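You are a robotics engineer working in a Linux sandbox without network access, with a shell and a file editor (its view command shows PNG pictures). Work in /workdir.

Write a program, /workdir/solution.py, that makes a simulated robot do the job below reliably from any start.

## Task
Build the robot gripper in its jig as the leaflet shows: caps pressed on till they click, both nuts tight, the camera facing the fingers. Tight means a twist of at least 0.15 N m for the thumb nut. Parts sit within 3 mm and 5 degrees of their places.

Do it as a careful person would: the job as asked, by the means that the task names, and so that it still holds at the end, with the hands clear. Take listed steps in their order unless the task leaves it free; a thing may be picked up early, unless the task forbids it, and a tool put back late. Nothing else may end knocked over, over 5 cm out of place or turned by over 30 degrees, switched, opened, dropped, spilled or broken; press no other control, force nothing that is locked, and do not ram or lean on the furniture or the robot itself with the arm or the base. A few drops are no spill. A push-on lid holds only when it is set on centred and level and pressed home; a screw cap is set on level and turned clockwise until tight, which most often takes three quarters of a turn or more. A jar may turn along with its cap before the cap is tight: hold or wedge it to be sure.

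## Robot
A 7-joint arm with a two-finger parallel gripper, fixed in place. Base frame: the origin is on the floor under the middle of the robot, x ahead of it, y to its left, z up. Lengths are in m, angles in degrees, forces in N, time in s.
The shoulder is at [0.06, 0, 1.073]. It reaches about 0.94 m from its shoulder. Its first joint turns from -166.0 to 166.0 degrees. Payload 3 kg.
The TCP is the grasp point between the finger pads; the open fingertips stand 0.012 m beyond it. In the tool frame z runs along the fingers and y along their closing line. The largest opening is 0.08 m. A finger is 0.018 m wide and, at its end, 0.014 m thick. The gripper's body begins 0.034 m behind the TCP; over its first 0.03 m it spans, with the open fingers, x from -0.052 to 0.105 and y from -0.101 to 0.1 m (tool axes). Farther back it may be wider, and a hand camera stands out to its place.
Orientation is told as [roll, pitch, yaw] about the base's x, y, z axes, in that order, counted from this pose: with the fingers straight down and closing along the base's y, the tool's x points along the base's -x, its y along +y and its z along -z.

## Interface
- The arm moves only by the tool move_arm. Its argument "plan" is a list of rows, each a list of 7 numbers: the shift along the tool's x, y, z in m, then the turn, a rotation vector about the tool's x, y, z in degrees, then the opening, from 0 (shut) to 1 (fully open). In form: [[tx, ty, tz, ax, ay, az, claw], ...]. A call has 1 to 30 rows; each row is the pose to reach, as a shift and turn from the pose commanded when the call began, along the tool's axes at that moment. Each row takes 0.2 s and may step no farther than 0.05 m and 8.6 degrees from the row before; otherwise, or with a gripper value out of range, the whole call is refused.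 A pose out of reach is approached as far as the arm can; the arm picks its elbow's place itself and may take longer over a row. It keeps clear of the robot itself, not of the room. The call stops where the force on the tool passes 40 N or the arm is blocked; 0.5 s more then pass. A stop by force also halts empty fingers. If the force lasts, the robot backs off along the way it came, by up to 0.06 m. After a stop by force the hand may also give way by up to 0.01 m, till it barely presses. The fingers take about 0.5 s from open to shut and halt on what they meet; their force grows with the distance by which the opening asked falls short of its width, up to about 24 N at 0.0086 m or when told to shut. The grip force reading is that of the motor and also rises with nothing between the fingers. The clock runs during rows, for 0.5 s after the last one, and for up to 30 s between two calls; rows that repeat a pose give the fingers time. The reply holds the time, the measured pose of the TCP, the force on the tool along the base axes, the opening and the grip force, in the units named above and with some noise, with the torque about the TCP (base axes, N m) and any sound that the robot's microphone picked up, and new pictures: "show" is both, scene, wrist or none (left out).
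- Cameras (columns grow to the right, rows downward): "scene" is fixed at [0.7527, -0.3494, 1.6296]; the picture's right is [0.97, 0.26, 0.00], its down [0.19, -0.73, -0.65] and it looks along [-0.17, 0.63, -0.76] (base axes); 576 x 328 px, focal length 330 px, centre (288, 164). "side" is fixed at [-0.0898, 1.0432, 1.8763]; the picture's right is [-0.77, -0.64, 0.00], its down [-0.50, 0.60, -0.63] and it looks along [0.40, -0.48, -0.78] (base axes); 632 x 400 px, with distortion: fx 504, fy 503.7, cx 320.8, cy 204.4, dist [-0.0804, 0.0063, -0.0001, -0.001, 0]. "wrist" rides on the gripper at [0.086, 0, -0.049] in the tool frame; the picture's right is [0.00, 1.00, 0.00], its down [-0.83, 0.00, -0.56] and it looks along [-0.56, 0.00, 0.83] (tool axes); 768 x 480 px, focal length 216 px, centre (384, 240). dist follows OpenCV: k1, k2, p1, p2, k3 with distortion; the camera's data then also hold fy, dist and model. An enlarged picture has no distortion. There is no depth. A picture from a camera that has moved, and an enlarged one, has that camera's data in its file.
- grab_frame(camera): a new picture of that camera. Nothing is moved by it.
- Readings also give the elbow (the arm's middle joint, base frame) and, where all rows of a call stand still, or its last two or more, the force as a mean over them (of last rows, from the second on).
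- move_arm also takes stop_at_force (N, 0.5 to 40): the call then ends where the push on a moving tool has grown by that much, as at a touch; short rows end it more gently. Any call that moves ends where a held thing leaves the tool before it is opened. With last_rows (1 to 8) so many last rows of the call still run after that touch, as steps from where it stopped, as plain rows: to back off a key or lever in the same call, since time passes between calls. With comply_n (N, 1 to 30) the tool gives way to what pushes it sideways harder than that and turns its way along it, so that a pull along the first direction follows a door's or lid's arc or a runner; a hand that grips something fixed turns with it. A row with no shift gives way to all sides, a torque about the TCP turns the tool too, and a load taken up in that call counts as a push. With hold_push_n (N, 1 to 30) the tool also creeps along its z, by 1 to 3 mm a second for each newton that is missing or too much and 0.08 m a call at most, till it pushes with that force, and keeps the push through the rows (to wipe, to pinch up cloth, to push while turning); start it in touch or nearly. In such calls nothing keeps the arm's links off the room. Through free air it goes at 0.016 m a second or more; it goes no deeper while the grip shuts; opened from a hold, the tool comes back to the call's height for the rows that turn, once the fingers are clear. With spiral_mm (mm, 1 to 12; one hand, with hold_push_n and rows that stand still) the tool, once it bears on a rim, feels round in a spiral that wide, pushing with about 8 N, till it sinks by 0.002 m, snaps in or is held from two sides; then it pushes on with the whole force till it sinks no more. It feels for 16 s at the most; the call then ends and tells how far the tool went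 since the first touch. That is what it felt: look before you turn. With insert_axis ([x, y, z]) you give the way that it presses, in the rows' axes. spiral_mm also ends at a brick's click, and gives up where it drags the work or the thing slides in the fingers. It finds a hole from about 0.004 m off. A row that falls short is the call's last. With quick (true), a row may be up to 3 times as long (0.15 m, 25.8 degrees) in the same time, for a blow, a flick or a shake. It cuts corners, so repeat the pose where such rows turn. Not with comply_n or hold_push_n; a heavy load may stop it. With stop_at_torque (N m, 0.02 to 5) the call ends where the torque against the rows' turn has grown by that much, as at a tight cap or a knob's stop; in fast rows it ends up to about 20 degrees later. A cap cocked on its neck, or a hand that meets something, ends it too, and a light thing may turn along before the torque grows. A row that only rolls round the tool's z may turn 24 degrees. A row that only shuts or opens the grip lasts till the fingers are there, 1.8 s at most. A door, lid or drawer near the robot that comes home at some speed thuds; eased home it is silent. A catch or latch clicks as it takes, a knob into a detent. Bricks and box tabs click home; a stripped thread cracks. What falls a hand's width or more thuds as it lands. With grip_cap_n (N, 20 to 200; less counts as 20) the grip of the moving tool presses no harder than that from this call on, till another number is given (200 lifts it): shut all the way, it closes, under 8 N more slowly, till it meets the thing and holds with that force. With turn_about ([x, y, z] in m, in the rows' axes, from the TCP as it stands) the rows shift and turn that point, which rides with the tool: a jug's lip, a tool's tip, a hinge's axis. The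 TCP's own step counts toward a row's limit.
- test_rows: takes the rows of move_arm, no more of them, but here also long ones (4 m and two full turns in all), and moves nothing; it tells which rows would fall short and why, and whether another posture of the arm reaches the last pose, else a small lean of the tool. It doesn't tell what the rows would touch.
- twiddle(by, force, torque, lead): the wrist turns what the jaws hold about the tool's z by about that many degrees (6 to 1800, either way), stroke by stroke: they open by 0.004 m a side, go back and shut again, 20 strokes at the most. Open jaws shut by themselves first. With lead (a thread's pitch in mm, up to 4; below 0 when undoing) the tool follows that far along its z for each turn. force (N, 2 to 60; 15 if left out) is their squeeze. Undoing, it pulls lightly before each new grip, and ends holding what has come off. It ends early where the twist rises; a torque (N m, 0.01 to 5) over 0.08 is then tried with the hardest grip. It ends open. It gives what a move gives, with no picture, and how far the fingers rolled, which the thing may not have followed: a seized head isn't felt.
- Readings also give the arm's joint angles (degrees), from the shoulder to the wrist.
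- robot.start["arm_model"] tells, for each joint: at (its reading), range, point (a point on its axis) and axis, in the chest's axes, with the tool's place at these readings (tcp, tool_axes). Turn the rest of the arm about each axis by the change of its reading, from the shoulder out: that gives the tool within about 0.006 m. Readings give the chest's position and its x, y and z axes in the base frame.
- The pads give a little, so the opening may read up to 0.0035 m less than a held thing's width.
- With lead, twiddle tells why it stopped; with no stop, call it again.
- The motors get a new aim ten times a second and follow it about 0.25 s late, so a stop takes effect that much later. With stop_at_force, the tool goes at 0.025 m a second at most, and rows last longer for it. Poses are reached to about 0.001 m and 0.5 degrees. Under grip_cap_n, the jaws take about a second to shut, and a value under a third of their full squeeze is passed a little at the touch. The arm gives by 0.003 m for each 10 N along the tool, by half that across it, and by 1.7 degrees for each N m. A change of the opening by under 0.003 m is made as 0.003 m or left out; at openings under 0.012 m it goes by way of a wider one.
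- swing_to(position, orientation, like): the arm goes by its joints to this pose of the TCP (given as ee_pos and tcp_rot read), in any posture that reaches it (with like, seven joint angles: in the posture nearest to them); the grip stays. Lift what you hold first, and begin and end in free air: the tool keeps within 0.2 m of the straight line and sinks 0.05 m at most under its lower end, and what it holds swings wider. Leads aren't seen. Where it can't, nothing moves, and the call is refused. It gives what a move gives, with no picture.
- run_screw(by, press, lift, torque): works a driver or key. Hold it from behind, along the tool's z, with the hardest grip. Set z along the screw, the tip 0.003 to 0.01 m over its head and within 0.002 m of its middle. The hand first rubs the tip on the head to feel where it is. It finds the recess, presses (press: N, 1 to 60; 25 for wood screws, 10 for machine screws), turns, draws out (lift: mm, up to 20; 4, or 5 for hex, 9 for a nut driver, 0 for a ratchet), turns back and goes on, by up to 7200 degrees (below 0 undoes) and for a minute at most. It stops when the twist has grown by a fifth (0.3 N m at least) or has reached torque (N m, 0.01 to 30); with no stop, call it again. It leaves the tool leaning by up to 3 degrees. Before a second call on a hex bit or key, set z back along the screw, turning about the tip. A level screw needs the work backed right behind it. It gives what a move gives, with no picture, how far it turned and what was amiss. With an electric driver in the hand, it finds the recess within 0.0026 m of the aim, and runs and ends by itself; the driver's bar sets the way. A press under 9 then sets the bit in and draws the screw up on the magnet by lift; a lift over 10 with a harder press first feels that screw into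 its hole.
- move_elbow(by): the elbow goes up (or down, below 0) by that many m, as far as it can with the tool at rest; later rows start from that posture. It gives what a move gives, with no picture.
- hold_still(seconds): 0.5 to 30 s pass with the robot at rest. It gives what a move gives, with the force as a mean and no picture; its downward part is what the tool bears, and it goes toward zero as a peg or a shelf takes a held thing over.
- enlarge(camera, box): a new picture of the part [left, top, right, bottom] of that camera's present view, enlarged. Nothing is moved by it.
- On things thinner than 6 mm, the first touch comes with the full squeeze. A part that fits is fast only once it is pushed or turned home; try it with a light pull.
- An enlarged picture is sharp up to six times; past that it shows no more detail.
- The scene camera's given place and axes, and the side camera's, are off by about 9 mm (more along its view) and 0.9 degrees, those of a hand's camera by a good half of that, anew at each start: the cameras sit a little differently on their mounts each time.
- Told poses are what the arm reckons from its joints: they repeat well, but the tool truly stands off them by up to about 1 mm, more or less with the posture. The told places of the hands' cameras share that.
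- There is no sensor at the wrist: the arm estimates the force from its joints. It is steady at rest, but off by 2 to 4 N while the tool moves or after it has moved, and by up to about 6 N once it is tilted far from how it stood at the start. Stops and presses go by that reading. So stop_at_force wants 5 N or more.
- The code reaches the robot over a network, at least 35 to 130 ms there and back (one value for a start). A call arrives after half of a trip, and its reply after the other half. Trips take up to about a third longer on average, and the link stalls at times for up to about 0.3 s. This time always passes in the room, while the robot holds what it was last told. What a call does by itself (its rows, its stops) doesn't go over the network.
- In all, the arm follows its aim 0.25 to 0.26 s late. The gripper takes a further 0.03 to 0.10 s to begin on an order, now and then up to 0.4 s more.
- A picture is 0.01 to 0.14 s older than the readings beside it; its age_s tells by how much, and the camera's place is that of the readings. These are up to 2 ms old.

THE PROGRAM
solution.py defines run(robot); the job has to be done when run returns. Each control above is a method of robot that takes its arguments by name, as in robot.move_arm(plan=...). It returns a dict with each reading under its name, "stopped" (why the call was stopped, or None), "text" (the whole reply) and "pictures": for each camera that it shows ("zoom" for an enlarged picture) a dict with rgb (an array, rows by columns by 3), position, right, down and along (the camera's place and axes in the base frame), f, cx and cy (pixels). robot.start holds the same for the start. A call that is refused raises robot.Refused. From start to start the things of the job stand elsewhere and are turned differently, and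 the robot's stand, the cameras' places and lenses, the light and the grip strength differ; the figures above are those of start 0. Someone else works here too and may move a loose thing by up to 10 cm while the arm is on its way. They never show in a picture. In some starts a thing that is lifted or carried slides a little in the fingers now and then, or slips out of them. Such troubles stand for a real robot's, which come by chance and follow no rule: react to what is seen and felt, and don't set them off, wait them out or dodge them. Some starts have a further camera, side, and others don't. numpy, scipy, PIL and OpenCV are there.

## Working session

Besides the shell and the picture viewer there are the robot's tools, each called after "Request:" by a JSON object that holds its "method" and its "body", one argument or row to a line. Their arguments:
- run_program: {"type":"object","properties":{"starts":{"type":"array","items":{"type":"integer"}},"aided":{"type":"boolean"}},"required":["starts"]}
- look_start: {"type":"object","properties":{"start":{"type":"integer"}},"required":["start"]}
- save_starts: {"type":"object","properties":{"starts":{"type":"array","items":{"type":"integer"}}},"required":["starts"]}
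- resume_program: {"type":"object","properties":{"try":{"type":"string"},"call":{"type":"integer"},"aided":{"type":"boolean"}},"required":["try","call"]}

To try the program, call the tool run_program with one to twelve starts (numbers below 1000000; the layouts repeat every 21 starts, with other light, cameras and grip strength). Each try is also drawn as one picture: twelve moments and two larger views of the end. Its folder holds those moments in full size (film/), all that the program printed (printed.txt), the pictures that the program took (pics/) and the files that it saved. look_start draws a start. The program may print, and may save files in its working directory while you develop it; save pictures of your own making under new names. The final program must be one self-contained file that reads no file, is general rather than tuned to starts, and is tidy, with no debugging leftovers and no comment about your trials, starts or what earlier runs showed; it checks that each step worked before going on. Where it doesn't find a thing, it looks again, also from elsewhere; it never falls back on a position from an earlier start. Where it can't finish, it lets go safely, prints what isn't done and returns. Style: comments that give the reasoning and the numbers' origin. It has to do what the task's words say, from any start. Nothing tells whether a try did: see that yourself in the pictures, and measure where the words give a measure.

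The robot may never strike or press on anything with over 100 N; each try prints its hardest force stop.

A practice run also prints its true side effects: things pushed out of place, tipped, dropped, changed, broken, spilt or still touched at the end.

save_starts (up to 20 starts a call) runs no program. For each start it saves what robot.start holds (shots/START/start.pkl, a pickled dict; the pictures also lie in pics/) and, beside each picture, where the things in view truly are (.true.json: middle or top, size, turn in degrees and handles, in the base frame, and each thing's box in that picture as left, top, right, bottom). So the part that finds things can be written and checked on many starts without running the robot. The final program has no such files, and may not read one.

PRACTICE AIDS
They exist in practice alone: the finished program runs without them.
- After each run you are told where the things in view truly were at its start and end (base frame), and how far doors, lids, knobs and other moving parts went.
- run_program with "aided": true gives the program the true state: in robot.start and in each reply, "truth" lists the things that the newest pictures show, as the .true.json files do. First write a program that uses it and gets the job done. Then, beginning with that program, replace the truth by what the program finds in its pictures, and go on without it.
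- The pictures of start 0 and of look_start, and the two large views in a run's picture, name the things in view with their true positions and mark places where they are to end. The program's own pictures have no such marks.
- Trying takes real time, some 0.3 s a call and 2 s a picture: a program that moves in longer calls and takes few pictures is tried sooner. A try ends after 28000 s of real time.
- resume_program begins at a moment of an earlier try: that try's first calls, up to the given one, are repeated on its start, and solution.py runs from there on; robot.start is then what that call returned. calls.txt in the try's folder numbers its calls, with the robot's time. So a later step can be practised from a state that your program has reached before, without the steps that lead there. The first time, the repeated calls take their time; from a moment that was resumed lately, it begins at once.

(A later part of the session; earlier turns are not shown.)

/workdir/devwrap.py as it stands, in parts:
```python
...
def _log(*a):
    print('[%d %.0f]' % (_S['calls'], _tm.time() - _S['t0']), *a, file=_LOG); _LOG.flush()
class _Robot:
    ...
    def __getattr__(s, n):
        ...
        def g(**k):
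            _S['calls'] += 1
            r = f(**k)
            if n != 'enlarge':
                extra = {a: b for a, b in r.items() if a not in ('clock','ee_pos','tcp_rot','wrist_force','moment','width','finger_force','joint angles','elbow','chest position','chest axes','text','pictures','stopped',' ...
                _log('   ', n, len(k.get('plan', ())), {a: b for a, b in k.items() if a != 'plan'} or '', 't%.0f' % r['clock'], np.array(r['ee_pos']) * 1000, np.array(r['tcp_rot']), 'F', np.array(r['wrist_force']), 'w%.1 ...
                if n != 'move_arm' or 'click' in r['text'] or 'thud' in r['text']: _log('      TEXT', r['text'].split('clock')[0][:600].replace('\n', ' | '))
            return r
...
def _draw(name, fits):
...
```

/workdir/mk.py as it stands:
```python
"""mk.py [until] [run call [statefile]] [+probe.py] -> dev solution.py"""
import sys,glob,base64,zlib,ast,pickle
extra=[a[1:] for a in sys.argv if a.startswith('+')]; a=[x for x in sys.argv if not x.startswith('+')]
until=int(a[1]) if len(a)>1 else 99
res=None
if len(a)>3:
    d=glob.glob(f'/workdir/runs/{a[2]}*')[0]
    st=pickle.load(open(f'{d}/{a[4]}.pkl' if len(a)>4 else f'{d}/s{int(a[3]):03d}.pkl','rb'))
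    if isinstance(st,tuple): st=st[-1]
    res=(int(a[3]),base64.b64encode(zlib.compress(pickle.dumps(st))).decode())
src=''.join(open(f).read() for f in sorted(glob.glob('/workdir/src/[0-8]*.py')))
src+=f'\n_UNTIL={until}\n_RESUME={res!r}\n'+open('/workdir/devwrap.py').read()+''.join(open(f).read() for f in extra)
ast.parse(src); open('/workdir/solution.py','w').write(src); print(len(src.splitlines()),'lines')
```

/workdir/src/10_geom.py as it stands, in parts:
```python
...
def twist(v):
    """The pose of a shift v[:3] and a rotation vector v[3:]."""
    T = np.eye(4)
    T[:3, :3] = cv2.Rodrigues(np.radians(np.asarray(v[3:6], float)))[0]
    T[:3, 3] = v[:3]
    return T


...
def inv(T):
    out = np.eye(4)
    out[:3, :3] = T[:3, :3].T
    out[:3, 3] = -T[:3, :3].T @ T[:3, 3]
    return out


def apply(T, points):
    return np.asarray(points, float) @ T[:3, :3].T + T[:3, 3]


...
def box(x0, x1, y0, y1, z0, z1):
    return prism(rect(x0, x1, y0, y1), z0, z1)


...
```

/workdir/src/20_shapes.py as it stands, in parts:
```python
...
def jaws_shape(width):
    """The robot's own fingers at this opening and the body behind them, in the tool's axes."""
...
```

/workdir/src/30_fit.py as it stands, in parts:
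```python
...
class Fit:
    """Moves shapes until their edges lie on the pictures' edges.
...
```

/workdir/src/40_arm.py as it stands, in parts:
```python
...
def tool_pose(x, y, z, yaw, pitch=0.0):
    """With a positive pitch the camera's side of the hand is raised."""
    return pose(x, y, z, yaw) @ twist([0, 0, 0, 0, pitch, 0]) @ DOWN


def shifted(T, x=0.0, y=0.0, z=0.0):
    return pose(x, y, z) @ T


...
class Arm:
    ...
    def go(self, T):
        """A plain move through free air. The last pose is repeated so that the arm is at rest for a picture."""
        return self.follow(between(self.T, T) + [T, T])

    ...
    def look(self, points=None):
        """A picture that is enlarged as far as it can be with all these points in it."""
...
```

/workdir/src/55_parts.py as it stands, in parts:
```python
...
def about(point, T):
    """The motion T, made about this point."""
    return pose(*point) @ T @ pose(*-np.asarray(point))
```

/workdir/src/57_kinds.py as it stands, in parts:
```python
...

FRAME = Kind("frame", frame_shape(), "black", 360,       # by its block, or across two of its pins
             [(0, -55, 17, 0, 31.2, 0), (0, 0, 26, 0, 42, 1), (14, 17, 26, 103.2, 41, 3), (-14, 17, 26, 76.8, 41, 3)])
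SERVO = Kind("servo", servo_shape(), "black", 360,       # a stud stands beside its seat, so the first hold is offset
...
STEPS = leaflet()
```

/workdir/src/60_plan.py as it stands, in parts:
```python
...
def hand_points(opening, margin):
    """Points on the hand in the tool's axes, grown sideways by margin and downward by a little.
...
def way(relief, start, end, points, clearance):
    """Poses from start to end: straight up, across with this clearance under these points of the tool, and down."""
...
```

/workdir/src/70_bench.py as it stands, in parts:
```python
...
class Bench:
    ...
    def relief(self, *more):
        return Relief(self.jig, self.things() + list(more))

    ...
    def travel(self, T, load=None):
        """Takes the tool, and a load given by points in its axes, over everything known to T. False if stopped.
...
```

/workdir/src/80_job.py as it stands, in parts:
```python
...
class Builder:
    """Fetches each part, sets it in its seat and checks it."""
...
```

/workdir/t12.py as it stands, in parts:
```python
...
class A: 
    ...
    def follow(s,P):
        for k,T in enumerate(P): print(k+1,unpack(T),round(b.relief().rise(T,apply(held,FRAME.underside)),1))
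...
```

```bash
cd /workdir; grep -v move_arm runs/017_start0/log.txt | cut -c1-220;  tail -14 runs/017_start0/log.txt | grep move_arm; tail -4 runs/017_start0/calls.txt
```

```text
[40 10] J [ 33.6  38.3  29.8 120.2 -36.3  30.5  71.7] [0.25 0.17 1.28] 0.90 [ 0.1  -0.1  -0.27] [0.04, 0.08, -0.13]
[41 11] J [ 33.   36.9  30.8 120.7 -35.2  31.4  71.1] [0.24 0.17 1.28] 0.70 [-0.2  -0.2  -0.03] [0.1, 0.1, -0.15]
[42 12] J [ 32.9  36.9  30.8 120.7 -35.2  31.4  71.1] [0.24 0.17 1.28] 0.80 [0.1  0.1  0.27] [0.06, 0.05, -0.05]
[43 13] J [ 31.1  36.   30.5 122.2 -35.8  30.6  68.4] [0.25 0.16 1.29] 1.00 [-0.18 -0.49  0.17] [-0.11, 0.33, -0.14]
[44 14] J [ 28.4  35.7  31.1 122.9 -35.3  30.5  64.5] [0.25 0.15 1.29] 0.80 [-0.06  0.32  0.37] [0.13, -0.03, -0.12]
[45 15] J [ 25.6  34.1  32.1 124.3 -34.9  30.6  60.3] [0.25 0.14 1.29] 0.80 [-0.04  0.82 -0.73] [-0.06, 0.1, -0.21]
[46 16] J [ 22.3  32.2  33.4 125.8 -33.7  31.2  56.1] [0.25 0.13 1.3 ] 0.90 [ 0.08 -0.67  0.12] [0.04, 0.22, 0.06]
[47 17] J [ 19.6  30.5  34.2 126.9 -33.1  31.3  52.4] [0.25 0.12 1.31] 0.80 [ 0.1   0.04 -0.22] [-0.22, 0.25, -0.07]
[48 18] J [ 16.3  28.8  35.7 127.9 -31.6  32.   47.4] [0.25 0.1  1.32] 0.90 [-0.18  0.15  0.83] [-0.13, 0.22, -0.08]
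[49 19] J [ 13.4  27.4  36.9 128.5 -30.4  32.9  43. ] [0.25 0.09 1.32] 0.80 [-0.36 -0.04 -0.11] [-0.02, 0.18, -0.03]
[50 20] J [  9.9  26.   38.3 129.2 -28.6  33.2  38.1] [0.24 0.08 1.33] 0.80 [ 0.26 -0.44  0.14] [0.1, 0.04, -0.09]
[51 21] J [  6.8  26.4  39.7 128.7 -29.9  34.6  35.3] [0.25 0.08 1.33] 0.80 [ 0.48  0.87 -0.55] [-0.13, -0.16, 0.13]
[52 22] J [  4.5  26.1  39.7 129.3 -30.1  33.6  31.3] [0.25 0.07 1.33] 0.80 [0.2  0.08 0.05] [-0.17, -0.14, -0.05]
[53 23] J [  2.5  26.1  39.7 129.2 -30.   33.9  27.7] [0.25 0.06 1.33] 0.80 [ 0.02 -0.41  0.55] [0.12, -0.12, 0.17]
[54 24] J [  0.9  26.3  39.4 128.8 -30.2  34.1  24.3] [0.26 0.05 1.33] 0.80 [-0.26 -0.41 -0.63] [0.03, 0.02, -0.11]
[55 25] J [ -0.9  26.5  39.3 128.5 -30.4  34.   20.5] [0.26 0.05 1.33] 1.00 [-0.24  0.5  -0.09] [-0.03, 0.03, 0.11]
[56 26] J [ -2.8  26.8  39.2 127.9 -29.9  34.5  17. ] [0.26 0.04 1.33] 1.00 [0.38 0.31 0.77] [-0.09, 0.09, -0.06]
[57 28] J [ -4.6  27.3  39.1 127.3 -30.2  35.   12.7] [0.27 0.04 1.32] 0.70 [-0.6  -0.58 -0.69] [0.0, 0.0, 0.06]
[58 29] J [ -5.6  27.6  38.8 126.7 -30.5  34.9  10.6] [0.27 0.03 1.32] 0.90 [ 1.05 -0.24 -0.37] [-0.26, 0.01, 0.04]
[59 30] J [ -5.6  27.4  38.9 126.8 -30.3  35.   10.6] [0.27 0.03 1.32] 0.80 [-0.05 -0.04  0.63] [0.14, -0.02, -0.1]
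[60 30] J [ -5.   27.9  38.4 126.6 -30.7  34.8  11.4] [0.27 0.03 1.32] 0.80 [-0.65  0.96 -0.35] [0.18, -0.12, 0.11]
[61 31] J [ -5.7  27.9  38.8 126.9 -30.3  34.6  10.3] [0.27 0.03 1.32] 0.80 [-0.35 -0.24  0.35] [-0.09, -0.07, -0.08]
[62 32] J [ -5.   27.8  38.2 126.7 -31.1  34.5  11.1] [0.27 0.03 1.32] 0.80 [ 0.45  0.16 -0.05] [0.01, -0.02, 0.15]
[62 32] clock: 101.3
ee_pos: [0.509, 0.3108, 0.8401]
tcp_rot: [-0.3, -0.2, 45.0]
wrist_force: [-0.2, -1.2, -2.1]
moment: [0.01, -0.02, 0.15]
width: 0.032
finger_force: 24.1
joint angles: [-5.0, 27.8, 38.2, 126.7, -31.1, 34.5, 11.1]
elbow: [0.268, 0.033, 1.322]
joints allow a turn about the tool's z of: [170.0, -240.0]
chest position: [-0.0001, 0.0001, 1.073]
chest axes: [[1.0, 0.0, 0.0], [0.0, 1.0, 0.0], [0.0, 0.0, 1.0]]
[62 32]     move_arm 1  t101 [509.  310.8 840.1] [-0.3 -0.2 45. ] F [-0.2 -1.2 -2.1] w32.0 g24  
59 98.9 s move_arm
60 99.7 s move_arm
61 100.5 s move_arm
62 101.3 s move_arm
```

```bash
cd /workdir; python - <<'E'
p='/workdir/devwrap.py'; s=open(p).read()
s=s.replace("'g%.0f' % r['finger_force'],","'g%.0f' % r['finger_force'], 'J', np.array(r['joint angles']).round().astype(int),")
open(p,'w').write(s)
E
cat > probes/frame.py <<'E'
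def _build(s):
    arm=s.arm; arm.opening=0; b=s.bench
    b.loose=[p for p in b.loose if p.kind is not FRAME]
    held=inv(tool_pose(0,-55,28.8,90))
    def tilt():
        p=arm.look(apply(arm.T,box(-90,40,-60,60,-20,40)))
        view=inv(arm.mount); piv=apply(held,(0,-55,23))
        fs=[Fit([(p,FRAME.shape,lambda x: view@about(piv,twist(x))@held,[(jaws_shape(32),view)])],[3,1,3,2,20,2],start=[0,0,0,0,a,0]) for a in range(-40,41,4)]
        f=max(fs,key=lambda f:f.count); _log('tilt',f.x,f.support,arm.force); _draw('t',[f])
    pts=np.r_[hand_points(32,8.0),apply(held,FRAME.underside)]
    end=shifted(b.jig@STEPS[0].seat,z=45.4)@inv(held)
    P=[shifted(T,z=45) for T in way(b.relief(),arm.T,end,pts,20)]
    arm.go(P[0])
    for k in range(6):
        ok=arm.follow(P if k%2==0 else P[::-1]); tilt()
        if not ok: break
Builder.build=_build
E
python mk.py 99 016 39 p038 +probes/frame.py
```

```text
1544 lines
```

Request:
{"method": "resume_program", "body": {
  "try": "016_start0",
  "call": 39
}}

```text
start 0: the program ran to its end; ended at 121 s after 19 calls; force stops 0; side effects: gr frame is still touched; picture: runs/018_start0/film.png
truly, at the start (base frame, m): gripper frame middle [0.326, 0.527, 0.764], turned -72.0 degrees; servo middle [0.586, 0.575, 0.76], turned 7.0 degrees; pinion middle [0.504, 0.673, 0.744], turned -120.0 degrees; gear link middle [0.423, 0.38, 0.748], turned 31.0 degrees; guide link middle [0.457, 0.607, 0.748], turned -2.0 degrees; finger middle [0.394, 0.757, 0.743], turned -176.0 degrees; finger pad middle [0.734, 0.253, 0.745], turned 159.0 degrees; gear link middle [0.511, 0.177, 0.748], turned 47.0 degrees; guide link middle [0.496, 0.519, 0.748], turned 71.0 degrees; finger middle [0.7, 0.323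, 0.743], turned -74.0 degrees; finger pad middle [0.774, 0.402, 0.745], turned 140.0 degrees; cover middle [0.668, 0.181, 0.745], turned -53.0 degrees; wrist camera middle [0.202, 0.664, 0.753], turned -116.0 degrees; pin cap middle [0.481, 0.23, 0.741], turned 2.0 degrees; pin cap middle [0.899, 0.234, 0.741], turned 32.0 degrees; pin cap middle [0.809, 0.344, 0.741], turned 49.0 degrees
truly, at the end (base frame, m): gripper frame middle [0.327, 0.527, 0.82], turned -72.0 degrees; servo middle [0.586, 0.575, 0.76], turned 7.0 degrees; pinion middle [0.504, 0.673, 0.744], turned -120.0 degrees; gear link middle [0.423, 0.38, 0.748], turned 31.0 degrees; guide link middle [0.457, 0.607, 0.748], turned -2.0 degrees; finger middle [0.394, 0.757, 0.743], turned -176.0 degrees; finger pad middle [0.734, 0.253, 0.745], turned 159.0 degrees; gear link middle [0.511, 0.177, 0.748], turned 47.0 degrees; guide link middle [0.496, 0.519, 0.748], turned 71.0 degrees; finger middle [0.7, 0.323, 0.743], turned -74.0 degrees; finger pad middle [0.774, 0.402, 0.745], turned 140.0 degrees; cover middle [0.668, 0.181, 0.745], turned -53.0 degrees; wrist camera middle [0.202, 0.664, 0.753], turned -116.0 degrees; pin cap middle [0.481, 0.23, 0.741], turned 2.0 degrees; pin cap middle [0.899, 0.234, 0.741], turned 32.0 degrees; pin cap middle [0.809, 0.344, 0.741], turned 49.0 degrees
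built 0 calls 58 real 64 s cpu 3
```

```bash
cd /workdir; grep -v look runs/018_start0/log.txt | cut -c1-220
```

```text
[40 3]     move_arm 4  t84 [291.2 515.9 817.8] [ 0.3  0.3 18.4] F [-0.1 -1.3  0.1] w32.0 g24 J [ 30  33  34 122 -32  34  69]  
[41 10]     move_arm 22  t88 [507.9 310.  886.5] [-0.1  0.  44.6] F [ 0.4 -0.2 -0.9] w32.0 g24 J [ -8  21  42 128 -23  39   6]  
[42 11]     move_arm 1  t89 [508.5 311.3 884.9] [-0.1  0.1 45.1] F [ 0.4 -0.3 -0.4] w32.0 g24 J [ -8  22  42 127 -24  39   6]  
[43 13] tilt [-0.24  0.03 -0.07  0.37 -0.21  0.71] 0.8479657387580299 [ 0.4 -0.3 -0.4]
[44 20]     move_arm 22  t95 [291.5 516.2 829.5] [ 0.5  0.3 18.6] F [-1.  -1.1 -0.6] w32.0 g24 J [ 29  31  36 122 -31  35  68]  
[45 22]     move_arm 1  t96 [290.2 515.6 818.7] [ 0.5  0.2 18.5] F [ 0.2 -0.5 -0.5] w32.0 g24 J [ 30  32  34 122 -32  34  69]  
[46 23] tilt [-0.24  0.03 -0.05  0.41 -0.2   0.75] 0.8522483940042827 [ 0.2 -0.5 -0.5]
[47 30]     move_arm 22  t101 [508.  309.8 886.3] [-0.1  0.1 44.5] F [ 0.2 -0.5 -1.3] w32.0 g24 J [ -8  21  42 128 -23  39   6]  
[48 32]     move_arm 1  t102 [508.8 311.1 884.9] [-0.1  0.2 45. ] F [ 0.3 -0.6 -1.4] w32.0 g24 J [ -8  22  42 127 -23  39   6]  
[49 33] tilt [-0.23  0.   -0.06  0.34 -0.18  0.68] 0.841541755888651 [ 0.3 -0.6 -1.4]
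[50 41]     move_arm 22  t107 [291.3 515.6 828.8] [ 0.7  0.3 18.7] F [ 0.1 -1.3 -0.4] w32.0 g24 J [ 29  31  36 123 -31  35  68]  
[51 42]     move_arm 1  t108 [290.2 515.9 818.9] [ 0.   0.2 18.1] F [-0.1 -0.1 -1. ] w32.0 g24 J [ 30  32  34 122 -32  34  69]  
[52 44] tilt [-0.25  0.04 -0.04  0.4  -0.16  0.72] 0.8479657387580299 [-0.1 -0.1 -1. ]
[53 51]     move_arm 22  t113 [509.3 310.4 885.7] [-0.2  0.1 44.9] F [ 0.6 -0.3  0. ] w32.0 g24 J [ -8  22  42 127 -24  39   6]  
[54 53]     move_arm 1  t114 [508.1 311.4 885.2] [ 0.2  0.  44.9] F [ 0.8 -0.3  0.4] w32.0 g24 J [ -8  22  42 127 -23  39   6]  
[55 54] tilt [-0.22  0.   -0.07  0.35 -0.14  0.66] 0.8565310492505354 [ 0.8 -0.3  0.4]
[56 61]     move_arm 22  t120 [290.7 515.4 828.4] [ 0.5  0.1 18.6] F [ 0.1 -1.  -1.3] w32.0 g24 J [ 29  31  36 123 -31  35  68]  
[57 62]     move_arm 1  t120 [292.  515.5 818.2] [ 0.   0.3 18.1] F [-0.8 -0.5 -0.8] w32.0 g24 J [ 30  33  34 122 -32  35  69]  
[58 64] tilt [-0.24  0.04 -0.04  0.39 -0.12  0.71] 0.8458244111349036 [-0.8 -0.5 -0.8]
```

```bash
cd /workdir; cat > probes/frame.py <<'E'
def _build(s):
    arm=s.arm; arm.opening=0; b=s.bench
    b.loose=[p for p in b.loose if p.kind is not FRAME]
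    held=inv(tool_pose(0,-55,28.8,90))
    def tilt():
        p=arm.look(apply(arm.T,box(-90,40,-60,60,-20,40)))
        view=inv(arm.mount); piv=apply(held,(0,-55,23))
        fs=[Fit([(p,FRAME.shape,lambda x: view@about(piv,twist(x))@held,[(jaws_shape(32),view)])],[3,1,3,2,20,2],start=[0,0,0,0,a,0]) for a in range(-40,41,4)]
        f=max(fs,key=lambda f:f.count); _log('tilt',f.x,f.support,arm.force); _draw('t',[f])
    P=[]
    f=arm.follow; arm.follow=lambda Q,**k: P.extend(Q)
    b.travel(shifted(b.jig@STEPS[0].seat,z=25.4)@inv(held),apply(held,FRAME.underside)); arm.follow=f
    T0=arm.T
    for k in (12,13,14,15,16,18,22):
        ok=arm.follow(P[:k]); tilt()
        if not ok: break
        for j in range(k-1,0,-3): arm.follow(P[max(j-3,0):j][::-1])
        arm.follow([shifted(T0,z=1)])
Builder.build=_build
E
python mk.py 99 016 39 p038 +probes/frame.py
```

```text
1546 lines
```

Request:
{"method": "resume_program", "body": {
  "try": "016_start0",
  "call": 39
}}

```text
start 0: the program ran to its end; ended at 159 s after 57 calls; force stops 0; side effects: gr frame is still touched; picture: runs/019_start0/film.png
truly, at the start (base frame, m): gripper frame middle [0.326, 0.527, 0.764], turned -72.0 degrees; servo middle [0.586, 0.575, 0.76], turned 7.0 degrees; pinion middle [0.504, 0.673, 0.744], turned -120.0 degrees; gear link middle [0.423, 0.38, 0.748], turned 31.0 degrees; guide link middle [0.457, 0.607, 0.748], turned -2.0 degrees; finger middle [0.394, 0.757, 0.743], turned -176.0 degrees; finger pad middle [0.734, 0.253, 0.745], turned 159.0 degrees; gear link middle [0.511, 0.177, 0.748], turned 47.0 degrees; guide link middle [0.496, 0.519, 0.748], turned 71.0 degrees; finger middle [0.7, 0.323, 0.743], turned -74.0 degrees;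 finger pad middle [0.774, 0.402, 0.745], turned 140.0 degrees; cover middle [0.668, 0.181, 0.745], turned -53.0 degrees; wrist camera middle [0.202, 0.664, 0.753], turned -116.0 degrees; pin cap middle [0.481, 0.23, 0.741], turned 2.0 degrees; pin cap middle [0.899, 0.234, 0.741], turned 32.0 degrees; pin cap middle [0.809, 0.344, 0.741], turned 49.0 degrees
truly, at the end (base frame, m): gripper frame middle [0.327, 0.528, 0.765], turned -72.0 degrees; servo middle [0.586, 0.575, 0.76], turned 7.0 degrees; pinion middle [0.504, 0.673, 0.744], turned -120.0 degrees; gear link middle [0.423, 0.38, 0.748], turned 31.0 degrees; guide link middle [0.457, 0.607, 0.748], turned -2.0 degrees; finger middle [0.394, 0.757, 0.743], turned -176.0 degrees; finger pad middle [0.734, 0.253, 0.745], turned 159.0 degrees; gear link middle [0.511, 0.177, 0.748], turned 47.0 degrees; guide link middle [0.496, 0.519, 0.748], turned 71.0 degrees; finger middle [0.7, 0.323, 0.743], turned -74.0 degrees; finger pad middle [0.774, 0.402, 0.745], turned 140.0 degrees; cover middle [0.668, 0.181, 0.745], turned -53.0 degrees; wrist camera middle [0.202, 0.664, 0.753], turned -116.0 degrees; pin cap middle [0.481, 0.23, 0.741], turned 2.0 degrees; pin cap middle [0.899, 0.234, 0.741], turned 32.0 degrees; pin cap middle [0.809, 0.344, 0.741], turned 49.0 degrees
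built 0 calls 96 real 111 s cpu 3
```

```bash
cd /workdir; grep -E 'tilt|move_arm (1[2-9]|2[0-9])|STOP' runs/019_start0/log.txt | cut -c1-220
```

```text
[40 5]     move_arm 12  t85 [389.3 422.1 830.8] [-0.1  0.4 30.1] F [-1.1 -0.9 -0.8] w32.0 g24 J [ 13  28  37 128 -31  33  43]  
[41 7] tilt [-0.2  -0.03 -0.05  0.37 -0.25  0.65] 0.8329764453961456 [-1.1 -0.9 -0.8]
[47 20]     move_arm 13  t94 [403.9 407.6 841.2] [ 0.   0.4 31.9] F [ 0.   0.3 -2.1] w32.0 g24 J [ 10  26  38 129 -29  34  38]  
[48 22] tilt [-0.16 -0.09  0.2   0.15  4.29  0.29] 0.8498942917547568 [ 0.   0.3 -2.1]
[54 34]     move_arm 14  t104 [419.4 396.1 841.5] [ 0.4  0.2 33.9] F [-0.3  0.6 -0.6] w32.0 g24 J [  6  26  40 129 -30  34  34]  
[55 36] tilt [-0.08 -0.05  0.34 -0.02  4.5   0.07] 0.8710359408033826 [-0.3  0.6 -0.6]
[62 51]     move_arm 15  t114 [433.5 381.5 841.6] [ 0.1  0.3 35.6] F [ 0.2  0.1 -0.1] w32.0 g24 J [  4  27  40 129 -31  34  31]  
[63 52] tilt [-0.28 -0.04  0.4  -0.08 -0.12  0.13] 0.8886509635974305 [ 0.2  0.1 -0.1]
[70 66]     move_arm 16  t125 [447.6 368.1 842.8] [ 0.2  0.2 37.6] F [-1.4  0.6 -0.8] w32.0 g24 J [  2  26  40 129 -30  34  26]  
[71 67] tilt [-0.16 -0.06  0.6  -0.07  4.13  0.06] 0.8520084566596194 [-1.4  0.6 -0.8]
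[78 81]     move_arm 18  t137 [475.3 342.1 840.8] [ 0.1  0.3 40.6] F [ 2.  -1.4 -0.9] w32.0 g24 J [ -2  27  40 128 -31  35  20]  
[79 82] tilt [-0.24  0.03  0.63  0.05  1.95  0.15] 0.8813559322033898 [ 2.  -1.4 -0.9]
[87 98]     move_arm 22  t150 [510.1 309.6 840. ] [ 0.3  0.2 44.9] F [-0.4  1.  -2.2] w32.0 g24 J [ -7  29  40 126 -32  36  12]  
[88 99] tilt [-0.31  0.04  0.71  0.06  0.43  0.17] 0.860813704496788 [-0.4  1.  -2.2]
```

```bash
cd /workdir; python - <<'E'
p='src/57_kinds.py'; s=open(p).read()
s=s.replace('''360,       # by its block, or across two of its pins
             [(0, -55, 17, 0, 31.2, 0), (0, 0, 26, 0, 42, 1), (14, 17, 26, 103.2, 41, 3), (-14, 17, 26, 76.8, 41, 3)])''','''360,       # across two pins near its middle, or by its block
             [(0, 0, 24, 0, 41, 0), (0, -55, 17, 0, 31.2, 4), (14, 17, 24, 103.2, 40, 3), (-14, 17, 24, 76.8, 40, 3)])''')
open(p,'w').write(s)
E
python mk.py 99 011 32
```

```text
1527 lines
```

Request:
{"method": "resume_program", "body": {
  "try": "011_start0",
  "call": 32
}}

```text
start 0: the program ran to its end; ended at 196 s after 69 calls; force stops 0; side effects: none; picture: runs/020_start0/film.png
truly, at the start (base frame, m): gripper frame middle [0.326, 0.527, 0.764], turned -72.0 degrees; servo middle [0.586, 0.575, 0.76], turned 7.0 degrees; pinion middle [0.504, 0.673, 0.744], turned -120.0 degrees; gear link middle [0.423, 0.38, 0.748], turned 31.0 degrees; guide link middle [0.457, 0.607, 0.748], turned -2.0 degrees; finger middle [0.394, 0.757, 0.743], turned -176.0 degrees; finger pad middle [0.734, 0.253, 0.745], turned 159.0 degrees; gear link middle [0.511, 0.177, 0.748], turned 47.0 degrees; guide link middle [0.496, 0.519, 0.748], turned 71.0 degrees; finger middle [0.7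, 0.323, 0.743], turned -74.0 degrees; finger pad middle [0.774, 0.402, 0.745], turned 140.0 degrees; cover middle [0.668, 0.181, 0.745], turned -53.0 degrees; wrist camera middle [0.202, 0.664, 0.753], turned -116.0 degrees; pin cap middle [0.481, 0.23, 0.741], turned 2.0 degrees; pin cap middle [0.899, 0.234, 0.741], turned 32.0 degrees; pin cap middle [0.809, 0.344, 0.741], turned 49.0 degrees
truly, at the end (base frame, m): gripper frame middle [0.535, 0.337, 0.796], turned -45.0 degrees; servo middle [0.533, 0.323, 0.774], turned -45.0 degrees; pinion middle [0.541, 0.316, 0.798], turned 135.0 degrees; gear link middle [0.423, 0.38, 0.748], turned 31.0 degrees; guide link middle [0.457, 0.607, 0.748], turned -2.0 degrees; finger middle [0.394, 0.757, 0.743], turned -176.0 degrees; finger pad middle [0.734, 0.253, 0.745], turned 159.0 degrees; gear link middle [0.514, 0.155, 0.748], turned 39.0 degrees; guide link middle [0.496, 0.519, 0.748], turned 71.0 degrees; finger middle [0.7, 0.323, 0.743], turned -74.0 degrees; finger pad middle [0.774, 0.402, 0.745], turned 140.0 degrees; cover middle [0.668, 0.181, 0.745], turned -53.0 degrees; wrist camera middle [0.202, 0.664, 0.753], turned -116.0 degrees; pin cap middle [0.481, 0.23, 0.741], turned 2.0 degrees; pin cap middle [0.899, 0.234, 0.741], turned 32.0 degrees; pin cap middle [0.809, 0.344, 0.741], turned 49.0 degrees
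Not done: lost
built 3 calls 101 real 124 s cpu 6
```

```bash
cd /workdir; cat > lg.sh <<'E'
#!/bin/bash
# lg.sh run [from call] [to call]
awk -v a=${2:-0} -v b=${3:-99999} '{n=substr($1,2)+0; if(substr($1,1,1)!="[" || (n>=a && n<=b)) print}' runs/$1*/log.txt | grep -vE 'look f=|< review|SAVED' | sed -E 's/ J \[[^]]*\]//; s/\{.stop_at_force.: ([0-9.]+)\}/sf\1/; s/ cpu [0-9.]+//; s/ +/ /g; s/move_arm/mv/; s/the force on the tool changed by as much as was asked/force/' | cut -c1-${W:-170}
E
chmod +x lg.sh; ./lg.sh 020
```

```text
[32 1] > do frame
[32 1] > pick frame .
[32 1] < choose frame 0.70 [343.41 532.52 734.35 -72.01] . -> grasp(hold (0, 0, 24, 0, 41) tool [ 0. 0. 35.8 90. ] pitch 0 open 51.0 cost 0.6 seat (51.0, 0.0))
[33 4] mv 22 t73 [345.2 532.7 844.6] [ 0. 0. 17.8] F [ 0.1 -0.7 0.5] w51.2 g0 
[34 5] mv 2 t74 [343. 532.2 845.1] [ 0. 0. 17.8] F [ 0. -0.9 0.3] w51.2 g0 
[35 6] < refit frame 0.70 [343.41 532.52 734.35 -72.01] . () -> ([343.35 532.49 734.58 -72.1 ], 0.80)
[35 6] fit sup 0.80 share 0.76 n 530 x [-0. -0.07 0.23 -0.09] err [0.03 0.04 0.09 0.04]
[35 6] < choose frame 1.00 [343.35 532.49 734.58 -72.1 ] . -> grasp(hold (0, 0, 24, 0, 41) tool [ 0. 0. 35.8 90. ] pitch 0 open 51.0 cost 0.6 seat (51.0, 0.0))
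[36 7] mv 10 t77 [343.4 533. 808.1] [ 0. 0. 18.3] F [0.8 0.4 0.8] w51.2 g0 
[37 9] mv 14 sf6 t80 [343.8 532.7 769.9] [ 0. 0. 17.8] F [ 0.4 -0.6 1.2] w51.2 g0 
[38 11] < refit frame 1.00 [343.35 532.49 734.58 -72.1 ] . -> ([343.68 532.67 734.47 -72.03], 0.89)
[38 11] fit sup 0.89 share 0.84 n 586 x [-0.06 0.38 -0.11 0.07] err [0.02 0.03 0.04 0.04]
[39 12] mv 1 t82 [343.8 532.7 770. ] [ 0. 0. 17.8] F [ 0.8 -0.6 1. ] w41.6 g24 
[39 12] < pick frame . -> True
[39 12] > insert frame
[40 17] mv 22 t87 [547.3 349.1 834.9] [-0.1 -0.1 45. ] F [ 0.5 -0.6 -0.9] w41.6 g24 
[41 19] mv 3 t88 [547.3 349.1 827.2] [-0.1 -0.1 45.1] F [ 0.2 -0.8 -1. ] w41.6 g24 
[42 20] < refit_held . -> True
[42 20] fit sup 0.88 share 0.81 n 570 x [ 0.04 0.01 0.11 0.05 0.1 -0.07] err [0.03 0.03 0.04 0.05 0.07 0.04]
[42 20] < measure . . -> .
[42 20] fit sup 0.81 share 0.71 n 346 x [ 0.13 0.32 0.17 -0.08 0.01 0.11] err [0.08 0.09 0.1 0.07 0.07 0.05]
[43 22] mv 5 sf6 t90 [547.6 350.2 820.2] [ 0.1 0.1 44.8] F [ 0.7 -0.3 0. ] w41.6 g24 
[44 23] mv 5 sf6 t92 [548.2 350. 813.2] [ 0.1 0.1 44.7] F [-0.2 -0.6 -0.6] w41.6 g24 
[45 26] mv 12 sf8 t95 [548.3 350.4 801.8] [ 0.1 0.1 44.8] F [-0.6 -1. 1. ] w41.6 g24 
[45 26] < note frame 0.14 -> None
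[46 27] mv 1 t96 [548. 350.2 800.6] [-0.2 -0.3 45.3] F [-0.4 -0.6 0.5] w50.8 g0 
[47 29] mv 11 sf15 t98 [547.5 350.1 840.9] [-0.2 -0.3 45.3] F [-0.3 -1.8 -0.5] w50.8 g0 
[48 30] mv 3 t100 [547.9 350. 852. ] [ 0.1 0.1 44.8] F [-0.6 -1.6 -0.6] w50.8 g0 
[49 31] < measure . . -> .
[49 31] fit sup 0.82 share 0.73 n 511 x [ 0.13 0.28 0.44 -0.06 -0.03 0.07] err [0.07 0.07 0.09 0.06 0.06 0.04]
[49 31] < check frame -> True
[49 31] fit sup 0.88 share 0.82 n 573 x [ 0.03 0.41 -0.08 -0.07 0.13 -0.13] err [0.03 0.04 0.07 0.08 0.07 0.05]
[49 31] fit sup 0.87 share 0.81 n 570 x [ 0.04 0.42 -0.09 -0.06 0.15 -0.12] err [0.03 0.04 0.07 0.08 0.07 0.04]
[49 31] fit sup 0.58 share 0.48 n 338 x [ 0.22 0.27 1.86 -0.13 -0.09 0.02] err [0.05 0.05 0.2 0.14 0.14 0.06]
[49 31] < insert frame -> True
[49 31] < do frame -> None
[49 31] > do servo
[49 31] > pick servo .
[49 31] < choose servo 0.77 [585.18 573.8 734.55 7.61] . -> grasp(hold (0, -7.5, 30.5, 0, 39.6) tool [ -0. -10.5 42.3 90. ] pitch 0 open 49.6 cost 4.6 seat (47.6, 3.20000
[50 33] mv 15 t104 [587.3 563.4 851.3] [ 0. 0.2 97.5] F [0.1 0.1 1.1] w50.8 g0 
[51 34] < refit servo 0.86 [585.3 574.36 734.55 7.11] . . -> ([585.21 574.72 733.97 7.14], 0.93)
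[51 34] fit sup 0.93 share 0.83 n 582 x [-0.05 0.37 -0.58 0.03] err [0.02 0.08 0.12 0.11]
[51 34] fit sup 0.81 share 0.62 n 432 x [ 0.07 -0.42 -0.72 -0.11] err [0.02 0.08 0.13 0.11]
[51 34] < choose servo 1.00 [585.21 574.72 733.97 7.14] . -> grasp(hold (0, -7.5, 30.5, 0, 39.6) tool [ -0. -10.5 42.3 90. ] pitch 0 open 49.6 cost 4.6 seat (47.6, 3.2000
[52 36] mv 11 t107 [586. 564. 798.3] [ 0. -0.1 97.2] F [0.6 0.4 0.9] w50.8 g0 
[53 38] mv 9 sf6 t109 [586.7 564.7 776.7] [ 0. -0.1 97.2] F [-1. 0.8 0.5] w50.8 g0 
[54 39] < refit servo 1.00 [585.21 574.72 733.97 7.14] . -> ([585.18 574.76 734.16 7.11], 0.95)
[54 39] fit sup 0.95 share 0.91 n 555 x [-0.03 0.04 0.19 -0.03] err [0.02 0.09 0.05 0.16]
[55 40] mv 1 t110 [586.6 564.7 776.5] [ 0.1 -0.1 97.2] F [-0.8 0.6 0.6] w39.2 g24 
[55 40] < pick servo . -> True
[55 40] > insert servo
[56 44] mv 22 t116 [523.7 315.6 869.4] [-0.1 0. 45.1] F [ 0.5 -0.7 0.7] w39.2 g24 
[57 46] mv 4 t117 [524.7 315.5 853.5] [-0.1 0. 44.6] F [ 0.3 -0.4 0.5] w39.2 g24 
[58 48] mv 7 sf6 t119 [524.8 315.5 832.5] [ 0. 0. 45.] F [-0.4 -1.2 0.9] w39.2 g25 
[59 49] < refit_held . -> True
[59 49] fit sup 0.86 share 0.75 n 385 x [-0.18 -0.04 1.04 0.15 3.07 0.09] err [0.16 0.04 0.08 0.15 0.25 0.29]
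[59 49] < measure . . -> .
[59 49] fit sup 0.74 share 0.72 n 722 x [ 0.31 0.33 0.33 -0.05 0.02 -0.02 -0.02 0.4 -0.14] err [0.06 0.07 0.05 0.04 0.04 0.05]
[60 51] mv 4 sf6 t120 [525.1 315.5 826.6] [ 0.2 -2.9 45. ] F [-0.7 -0.6 0.4] w39.2 g24 
[61 52] mv 5 sf6 t122 [524.1 315.8 820.4] [ 0.2 -2.9 45. ] F [-0.5 0. 1.1] w39.2 g24 
[62 57] mv 22 sf8 t127 [525. 315.3 794.4] [-0.1 -3.3 44.5] F [-1.6 0.3 1.4] w39.2 g24 
[63 58] mv 1 sf8 t128 [525. 315.6 794.4] [ 0.2 -2.8 44.9] F [-0.9 0.3 1.4] w39.2 g24 
[63 58] < note servo -0.04 -> None
[64 58] mv 1 t129 [525. 315.6 794.4] [ 0.2 -2.8 44.9] F [-0.8 0.1 1.9] w47.2 g0 
[65 60] mv 8 sf15 t131 [525. 315.6 818.8] [ 0.2 -2.8 45. ] F [ 0.8 -0.4 0.5] w47.2 g0 
[66 61] mv 4 t132 [524.2 315.8 841.4] [ 0.2 -2.8 44.9] F [ 1.7 -0.4 1.4] w47.2 g0 
[67 62] < measure . . -> .
[67 62] fit sup 0.89 share 0.85 n 824 x [ 0.17 0.26 0.63 -0. 0.02 -0.02 0.04 0.38 -0.07] err [0.06 0.07 0.05 0.04 0.05 0.05]
[67 62] < check servo -> True
[67 62] fit sup 0.79 share 0.81 n 417 x [-0.11 -0.15 0.57 -1.11 0.47 0.68] err [0.04 0.18 0.17 0.37 0.2 0.25]
[67 62] fit sup 0.80 share 0.80 n 409 x [-0.09 -0.28 0.63 -1.3 0.43 0.55] err [0.05 0.19 0.17 0.35 0.21 0.26]
[67 62] fit sup 0.50 share 0.46 n 247 x [ 0.04 2.33 1.41 -1.9 -0. 0.21] err [0.05 0.23 0.2 0.68 0.26 0.37]
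[67 62] < insert servo -> True
[67 62] < do servo -> None
[67 62] > do pinion
[67 62] > pick pinion .
[67 62] < choose pinion 0.68 [503.36 672.54 734.32 60.09] . -> grasp(hold (0, 0, 11.2, None, 16) tool [-0.14 -0.08 24.88 30. ] pitch -15 open 26.0 cost 1.9 seat None)
[68 65] mv 17 t137 [504.2 653. 833.6] [ -0.3 -15.3 89.8] F [ 0.8 -1.5 1.4] w26.4 g0 
[69 67] < refit pinion 0.87 [502.88 672.43 734.55 59.88] . . -> ([502.88 672.58 734.27 59.9 ], 0.72)
[69 67] fit sup 0.72 share 0.72 n 504 x [ 0.12 0.08 -0.28 0.02] err [0.18 0.11 0.21 0.19]
[69 67] fit sup 0.66 share 0.68 n 477 x [ 0.05 -0.03 -0.27 0.01] err [0.18 0.1 0.21 0.18]
[69 67] fit sup 0.67 share 0.68 n 476 x [ 0.06 -0. -0.26 0.01] err [0.21 0.03 0.21 0.19]
[69 67] < choose pinion 1.00 [502.88 672.58 734.27 59.9 ] . -> grasp(hold (0, 0, 11.2, None, 16) tool [-0.14 -0.08 24.88 30. ] pitch -15 open 26.0 cost 1.9 seat None)
[70 70] mv 13 t141 [502.9 672.7 769.4] [ 0.1 -14.8 90.2] F [ 0.4 -0.6 1.2] w26.4 g0 
[71 71] mv 5 sf6 t143 [503.2 672.1 758.9] [ 0.3 -15.3 89.6] F [ 0.5 -0.9 1.1] w26.4 g0 
[72 72] < refit pinion 1.00 [502.88 672.58 734.27 59.9 ] . -> ([503.07 672.82 734.53 59.83], 0.84)
[72 72] fit sup 0.84 share 0.86 n 600 x [ 0.31 -0.05 0.26 -0.07] err [0.14 0.09 0.07 0.21]
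[73 73] mv 1 t144 [503.2 672.1 759. ] [ -0.1 -15.3 89.7] F [ 0.6 -1. 1.4] w14.8 g24 
[73 73] < pick pinion . -> True
[73 73] > put_down .
[74 77] mv 16 t148 [392. 645.6 771.7] [ 0.2 -14.8 89.9] F [ 0.1 -1.6 1.1] w14.8 g24 
[75 81] mv 11 sf6 t151 [393. 646.6 759.1] [ -0.3 -15. 90. ] F [-0.5 -1.4 3.6] w14.8 g24 
[76 82] mv 1 t152 [392.3 646.3 756.9] [ -0.3 -15. 90.5] F [ 0. -1.2 1. ] w25.6 g0 
[77 83] mv 5 sf15 t154 [392.7 646. 769.6] [ -0.3 -15. 90.5] F [ 0.5 -0.4 -0.5] w25.6 g0 
[77 83] < put_down . -> None
[77 83] > pick pinion .
[77 83] < choose pinion 1.00 [392.38 646.64 734.55 60. ] . -> grasp(hold (0, 0, 11.2, None, 16) tool [ 0. 0. 23. 50.] pitch 0 open 26.0 cost 0.5 seat (26.0, 0.0))
[78 84] mv 13 t157 [392.4 646.4 832.8] [ 0.1 -0.4 109.7] F [-0.3 -1. 1.1] w25.6 g0 
[79 86] < refit pinion 1.00 [392.59 647.84 734.55 59.99] . . -> ([392.56 647.91 734.38 60.06], 0.81)
[79 86] fit sup 0.81 share 0.72 n 506 x [ 0.04 0.06 -0.17 0.07] err [0.12 0.14 0.29 0.19]
[79 86] fit sup 0.77 share 0.67 n 470 x [ 0.05 0.03 -0.19 0.02] err [0.17 0.07 0.28 0.19]
[79 86] fit sup 0.77 share 0.67 n 469 x [ 0.04 0. -0.19 0.02] err [0.18 0.04 0.29 0.19]
[79 86] < choose pinion 1.00 [392.56 647.91 734.38 60.06] . -> grasp(hold (0, 0, 11.2, None, 16) tool [ 0. 0. 23. 40.] pitch 0 open 26.0 cost 0.5 seat (26.0, 0.0))
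[80 88] mv 12 t160 [392.9 647.7 767.6] [ 0.1 0. 99.9] F [-0.6 0.3 0.9] w25.6 g0 
[81 89] mv 5 sf6 t162 [392.6 648.1 757.5] [ 0.1 0. 100. ] F [-0.3 0.1 0.8] w25.6 g0 
[82 90] < refit pinion 1.00 [392.56 647.91 734.38 60.06] . -> ([392.81 647.72 734.57 60.17], 0.89)
[82 90] fit sup 0.89 share 0.90 n 633 x [-0.04 -0.31 0.18 0.11] err [0.11 0.1 0.11 0.17]
[83 91] mv 1 t163 [392.6 648.1 757.6] [ 0.1 0. 100.4] F [-0.5 0.2 1.2] w15.2 g24 
[83 91] < pick pinion . -> True
[83 91] > insert pinion
[84 96] mv 22 t168 [524.2 344.8 869.2] [-0.2 -0.2 4.3] F [-1.2 1.1 1.2] w15.2 g24 
[85 99] mv 8 t170 [539.2 316. 839.7] [ 0.1 -0.1 -5.1] F [-0.4 -0.6 0.5] w15.2 g24 
[86 100] mv 2 sf6 t171 [539.5 315. 836.8] [ 0.1 -0.1 -5. ] F [-0.1 -0.6 0.1] w15.2 g24 
[87 101] < refit_held . -> True
[87 101] fit sup 0.84 share 0.86 n 490 x [-0.04 -0.02 0.02 0.14 0.38 -0.03] err [0.17 0.04 0.15 0.27 0.47 0.32]
[87 101] < measure . . -> .
[87 101] fit sup 0.91 share 0.87 n 712 x [ 0.13 0.31 0.48 0.03 0.04 0.03 0.37 0.32 -0. 0.66 0.87 0.05] err [0.15 0.08 0.09 0.06 0.06 0.11]
[88 103] mv 5 sf6 t173 [541.1 316.5 829.5] [ 0.1 -0.1 -5. ] F [-0.9 0.3 0.9] w15.2 g24 
[89 104] mv 5 sf6 t175 [540. 315.9 823.3] [ 0.3 -0.5 -5.1] F [-0.3 -0.2 1.5] w15.2 g23 
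[90 108] mv 13 sf8 t178 [540.7 315.8 811. ] [ 0.3 -0.5 -5.1] F [-1.6 -1.6 6. ] w15.2 g24 
[90 108] < note pinion 0.82 -> None
[91 110] mv 1 t179 [540.6 315.7 811. ] [ 0.3 -0.4 -5.1] F [-0.3 -0.9 1.4] w26.4 g0 
[92 111] mv 5 sf15 t181 [540.5 315.8 822.3] [-0.1 -0.3 -5.1] F [-0.4 -2. -0.6] w26.4 g0 
[93 112] mv 5 t182 [541.3 315.8 860. ] [-0.1 -0.3 -5.1] F [-1.1 -0.9 0.2] w26.4 g0 
[94 113] < measure . . -> .
[94 113] fit sup 0.88 share 0.83 n 930 x [ 0.39 0.3 0.48 0.05 0.04 -0.03 0.22 0.35 0.03 0.53 0.74 -0.03] err [0.1 0.07 0.08 0.05 0.05 0.07]
[94 113] < check pinion -> True
[94 113] fit sup 0.83 share 0.80 n 559 x [-0.19 -0.32 1.86 0.46 -0.46 -0.1 ] err [0.11 0.1 0.21 0.31 0.32 0.15]
[94 113] fit sup 0.83 share 0.78 n 546 x [-0.18 -0.31 1.87 0.55 -0.53 -0.11] err [0.11 0.1 0.21 0.31 0.32 0.15]
[94 113] fit sup 0.56 share 0.54 n 376 x [-0.21 -0.36 5.84 0.46 0.3 -0.1 ] err [0.15 0.14 0.32 0.73 0.79 0.2 ]
[94 113] < insert pinion -> True
[94 113] < do pinion -> None
[94 113] > do right gear link
[94 113] > pick orange gear link .
[94 113] < choose orange gear link 0.62 [496.09 161.58 734.55 47.45] . -> grasp(hold (0, 0, 11.2, None, 14) tool [ 0. 0. 23. 50.] pitch 0 open 24.0 cost 0.4 seat (24.0, 0
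[95 116] mv 22 t188 [495.7 162.1 831.4] [ 0.1 -0.3 97.3] F [-1.1 0.5 0.6] w23.2 g0 
[96 118] < refit orange gear link 0.89 [496.28 161.55 734.55 47.35] . () -> ([496.25 161.75 734.26 47.31], 0.84)
[96 118] fit sup 0.84 share 0.75 n 525 x [ 0.13 0.15 -0.29 -0.04] err [0.06 0.07 0.14 0.06]
[96 118] < choose orange gear link 1.00 [496.25 161.75 734.26 47.31] . -> grasp(hold (0, 0, 11.2, None, 14) tool [ 0. 0. 23. 50.] pitch 0 open 24.0 cost 0.4 seat (24.0, 0
[97 119] mv 11 t191 [496.1 161.2 776.1] [ 0.1 0.2 97.3] F [0.5 0.7 1.4] w23.2 g0 
[98 121] mv 8 sf6 t193 [495.9 161.9 757.4] [-0.4 0.1 97.3] F [-0.2 0.6 1. ] w23.2 g0 
[99 122] < refit orange gear link 1.00 [496.25 161.75 734.26 47.31] . -> ([496.31 161.6 734.6 47.38], 0.91)
[99 122] fit sup 0.91 share 0.81 n 431 x [-0.07 -0.13 0.35 0.07] err [0.09 0.09 0.09 0.08]
[100 122] mv 1 t194 [496.1 161.9 757.6] [-0.3 -0.4 97.3] F [-0.7 0.7 1.5] w13.2 g24 
[100 122] < pick orange gear link . -> True
[100 122] > insert right gear link
[101 124] mv 22 t196 [495.8 162. 821.7] [-0.4 -0.4 97.3] F [ 0.2 -0.2 -0.7] w0.0 g17 STOP stopped in row 6: the held thing left the tool 
```

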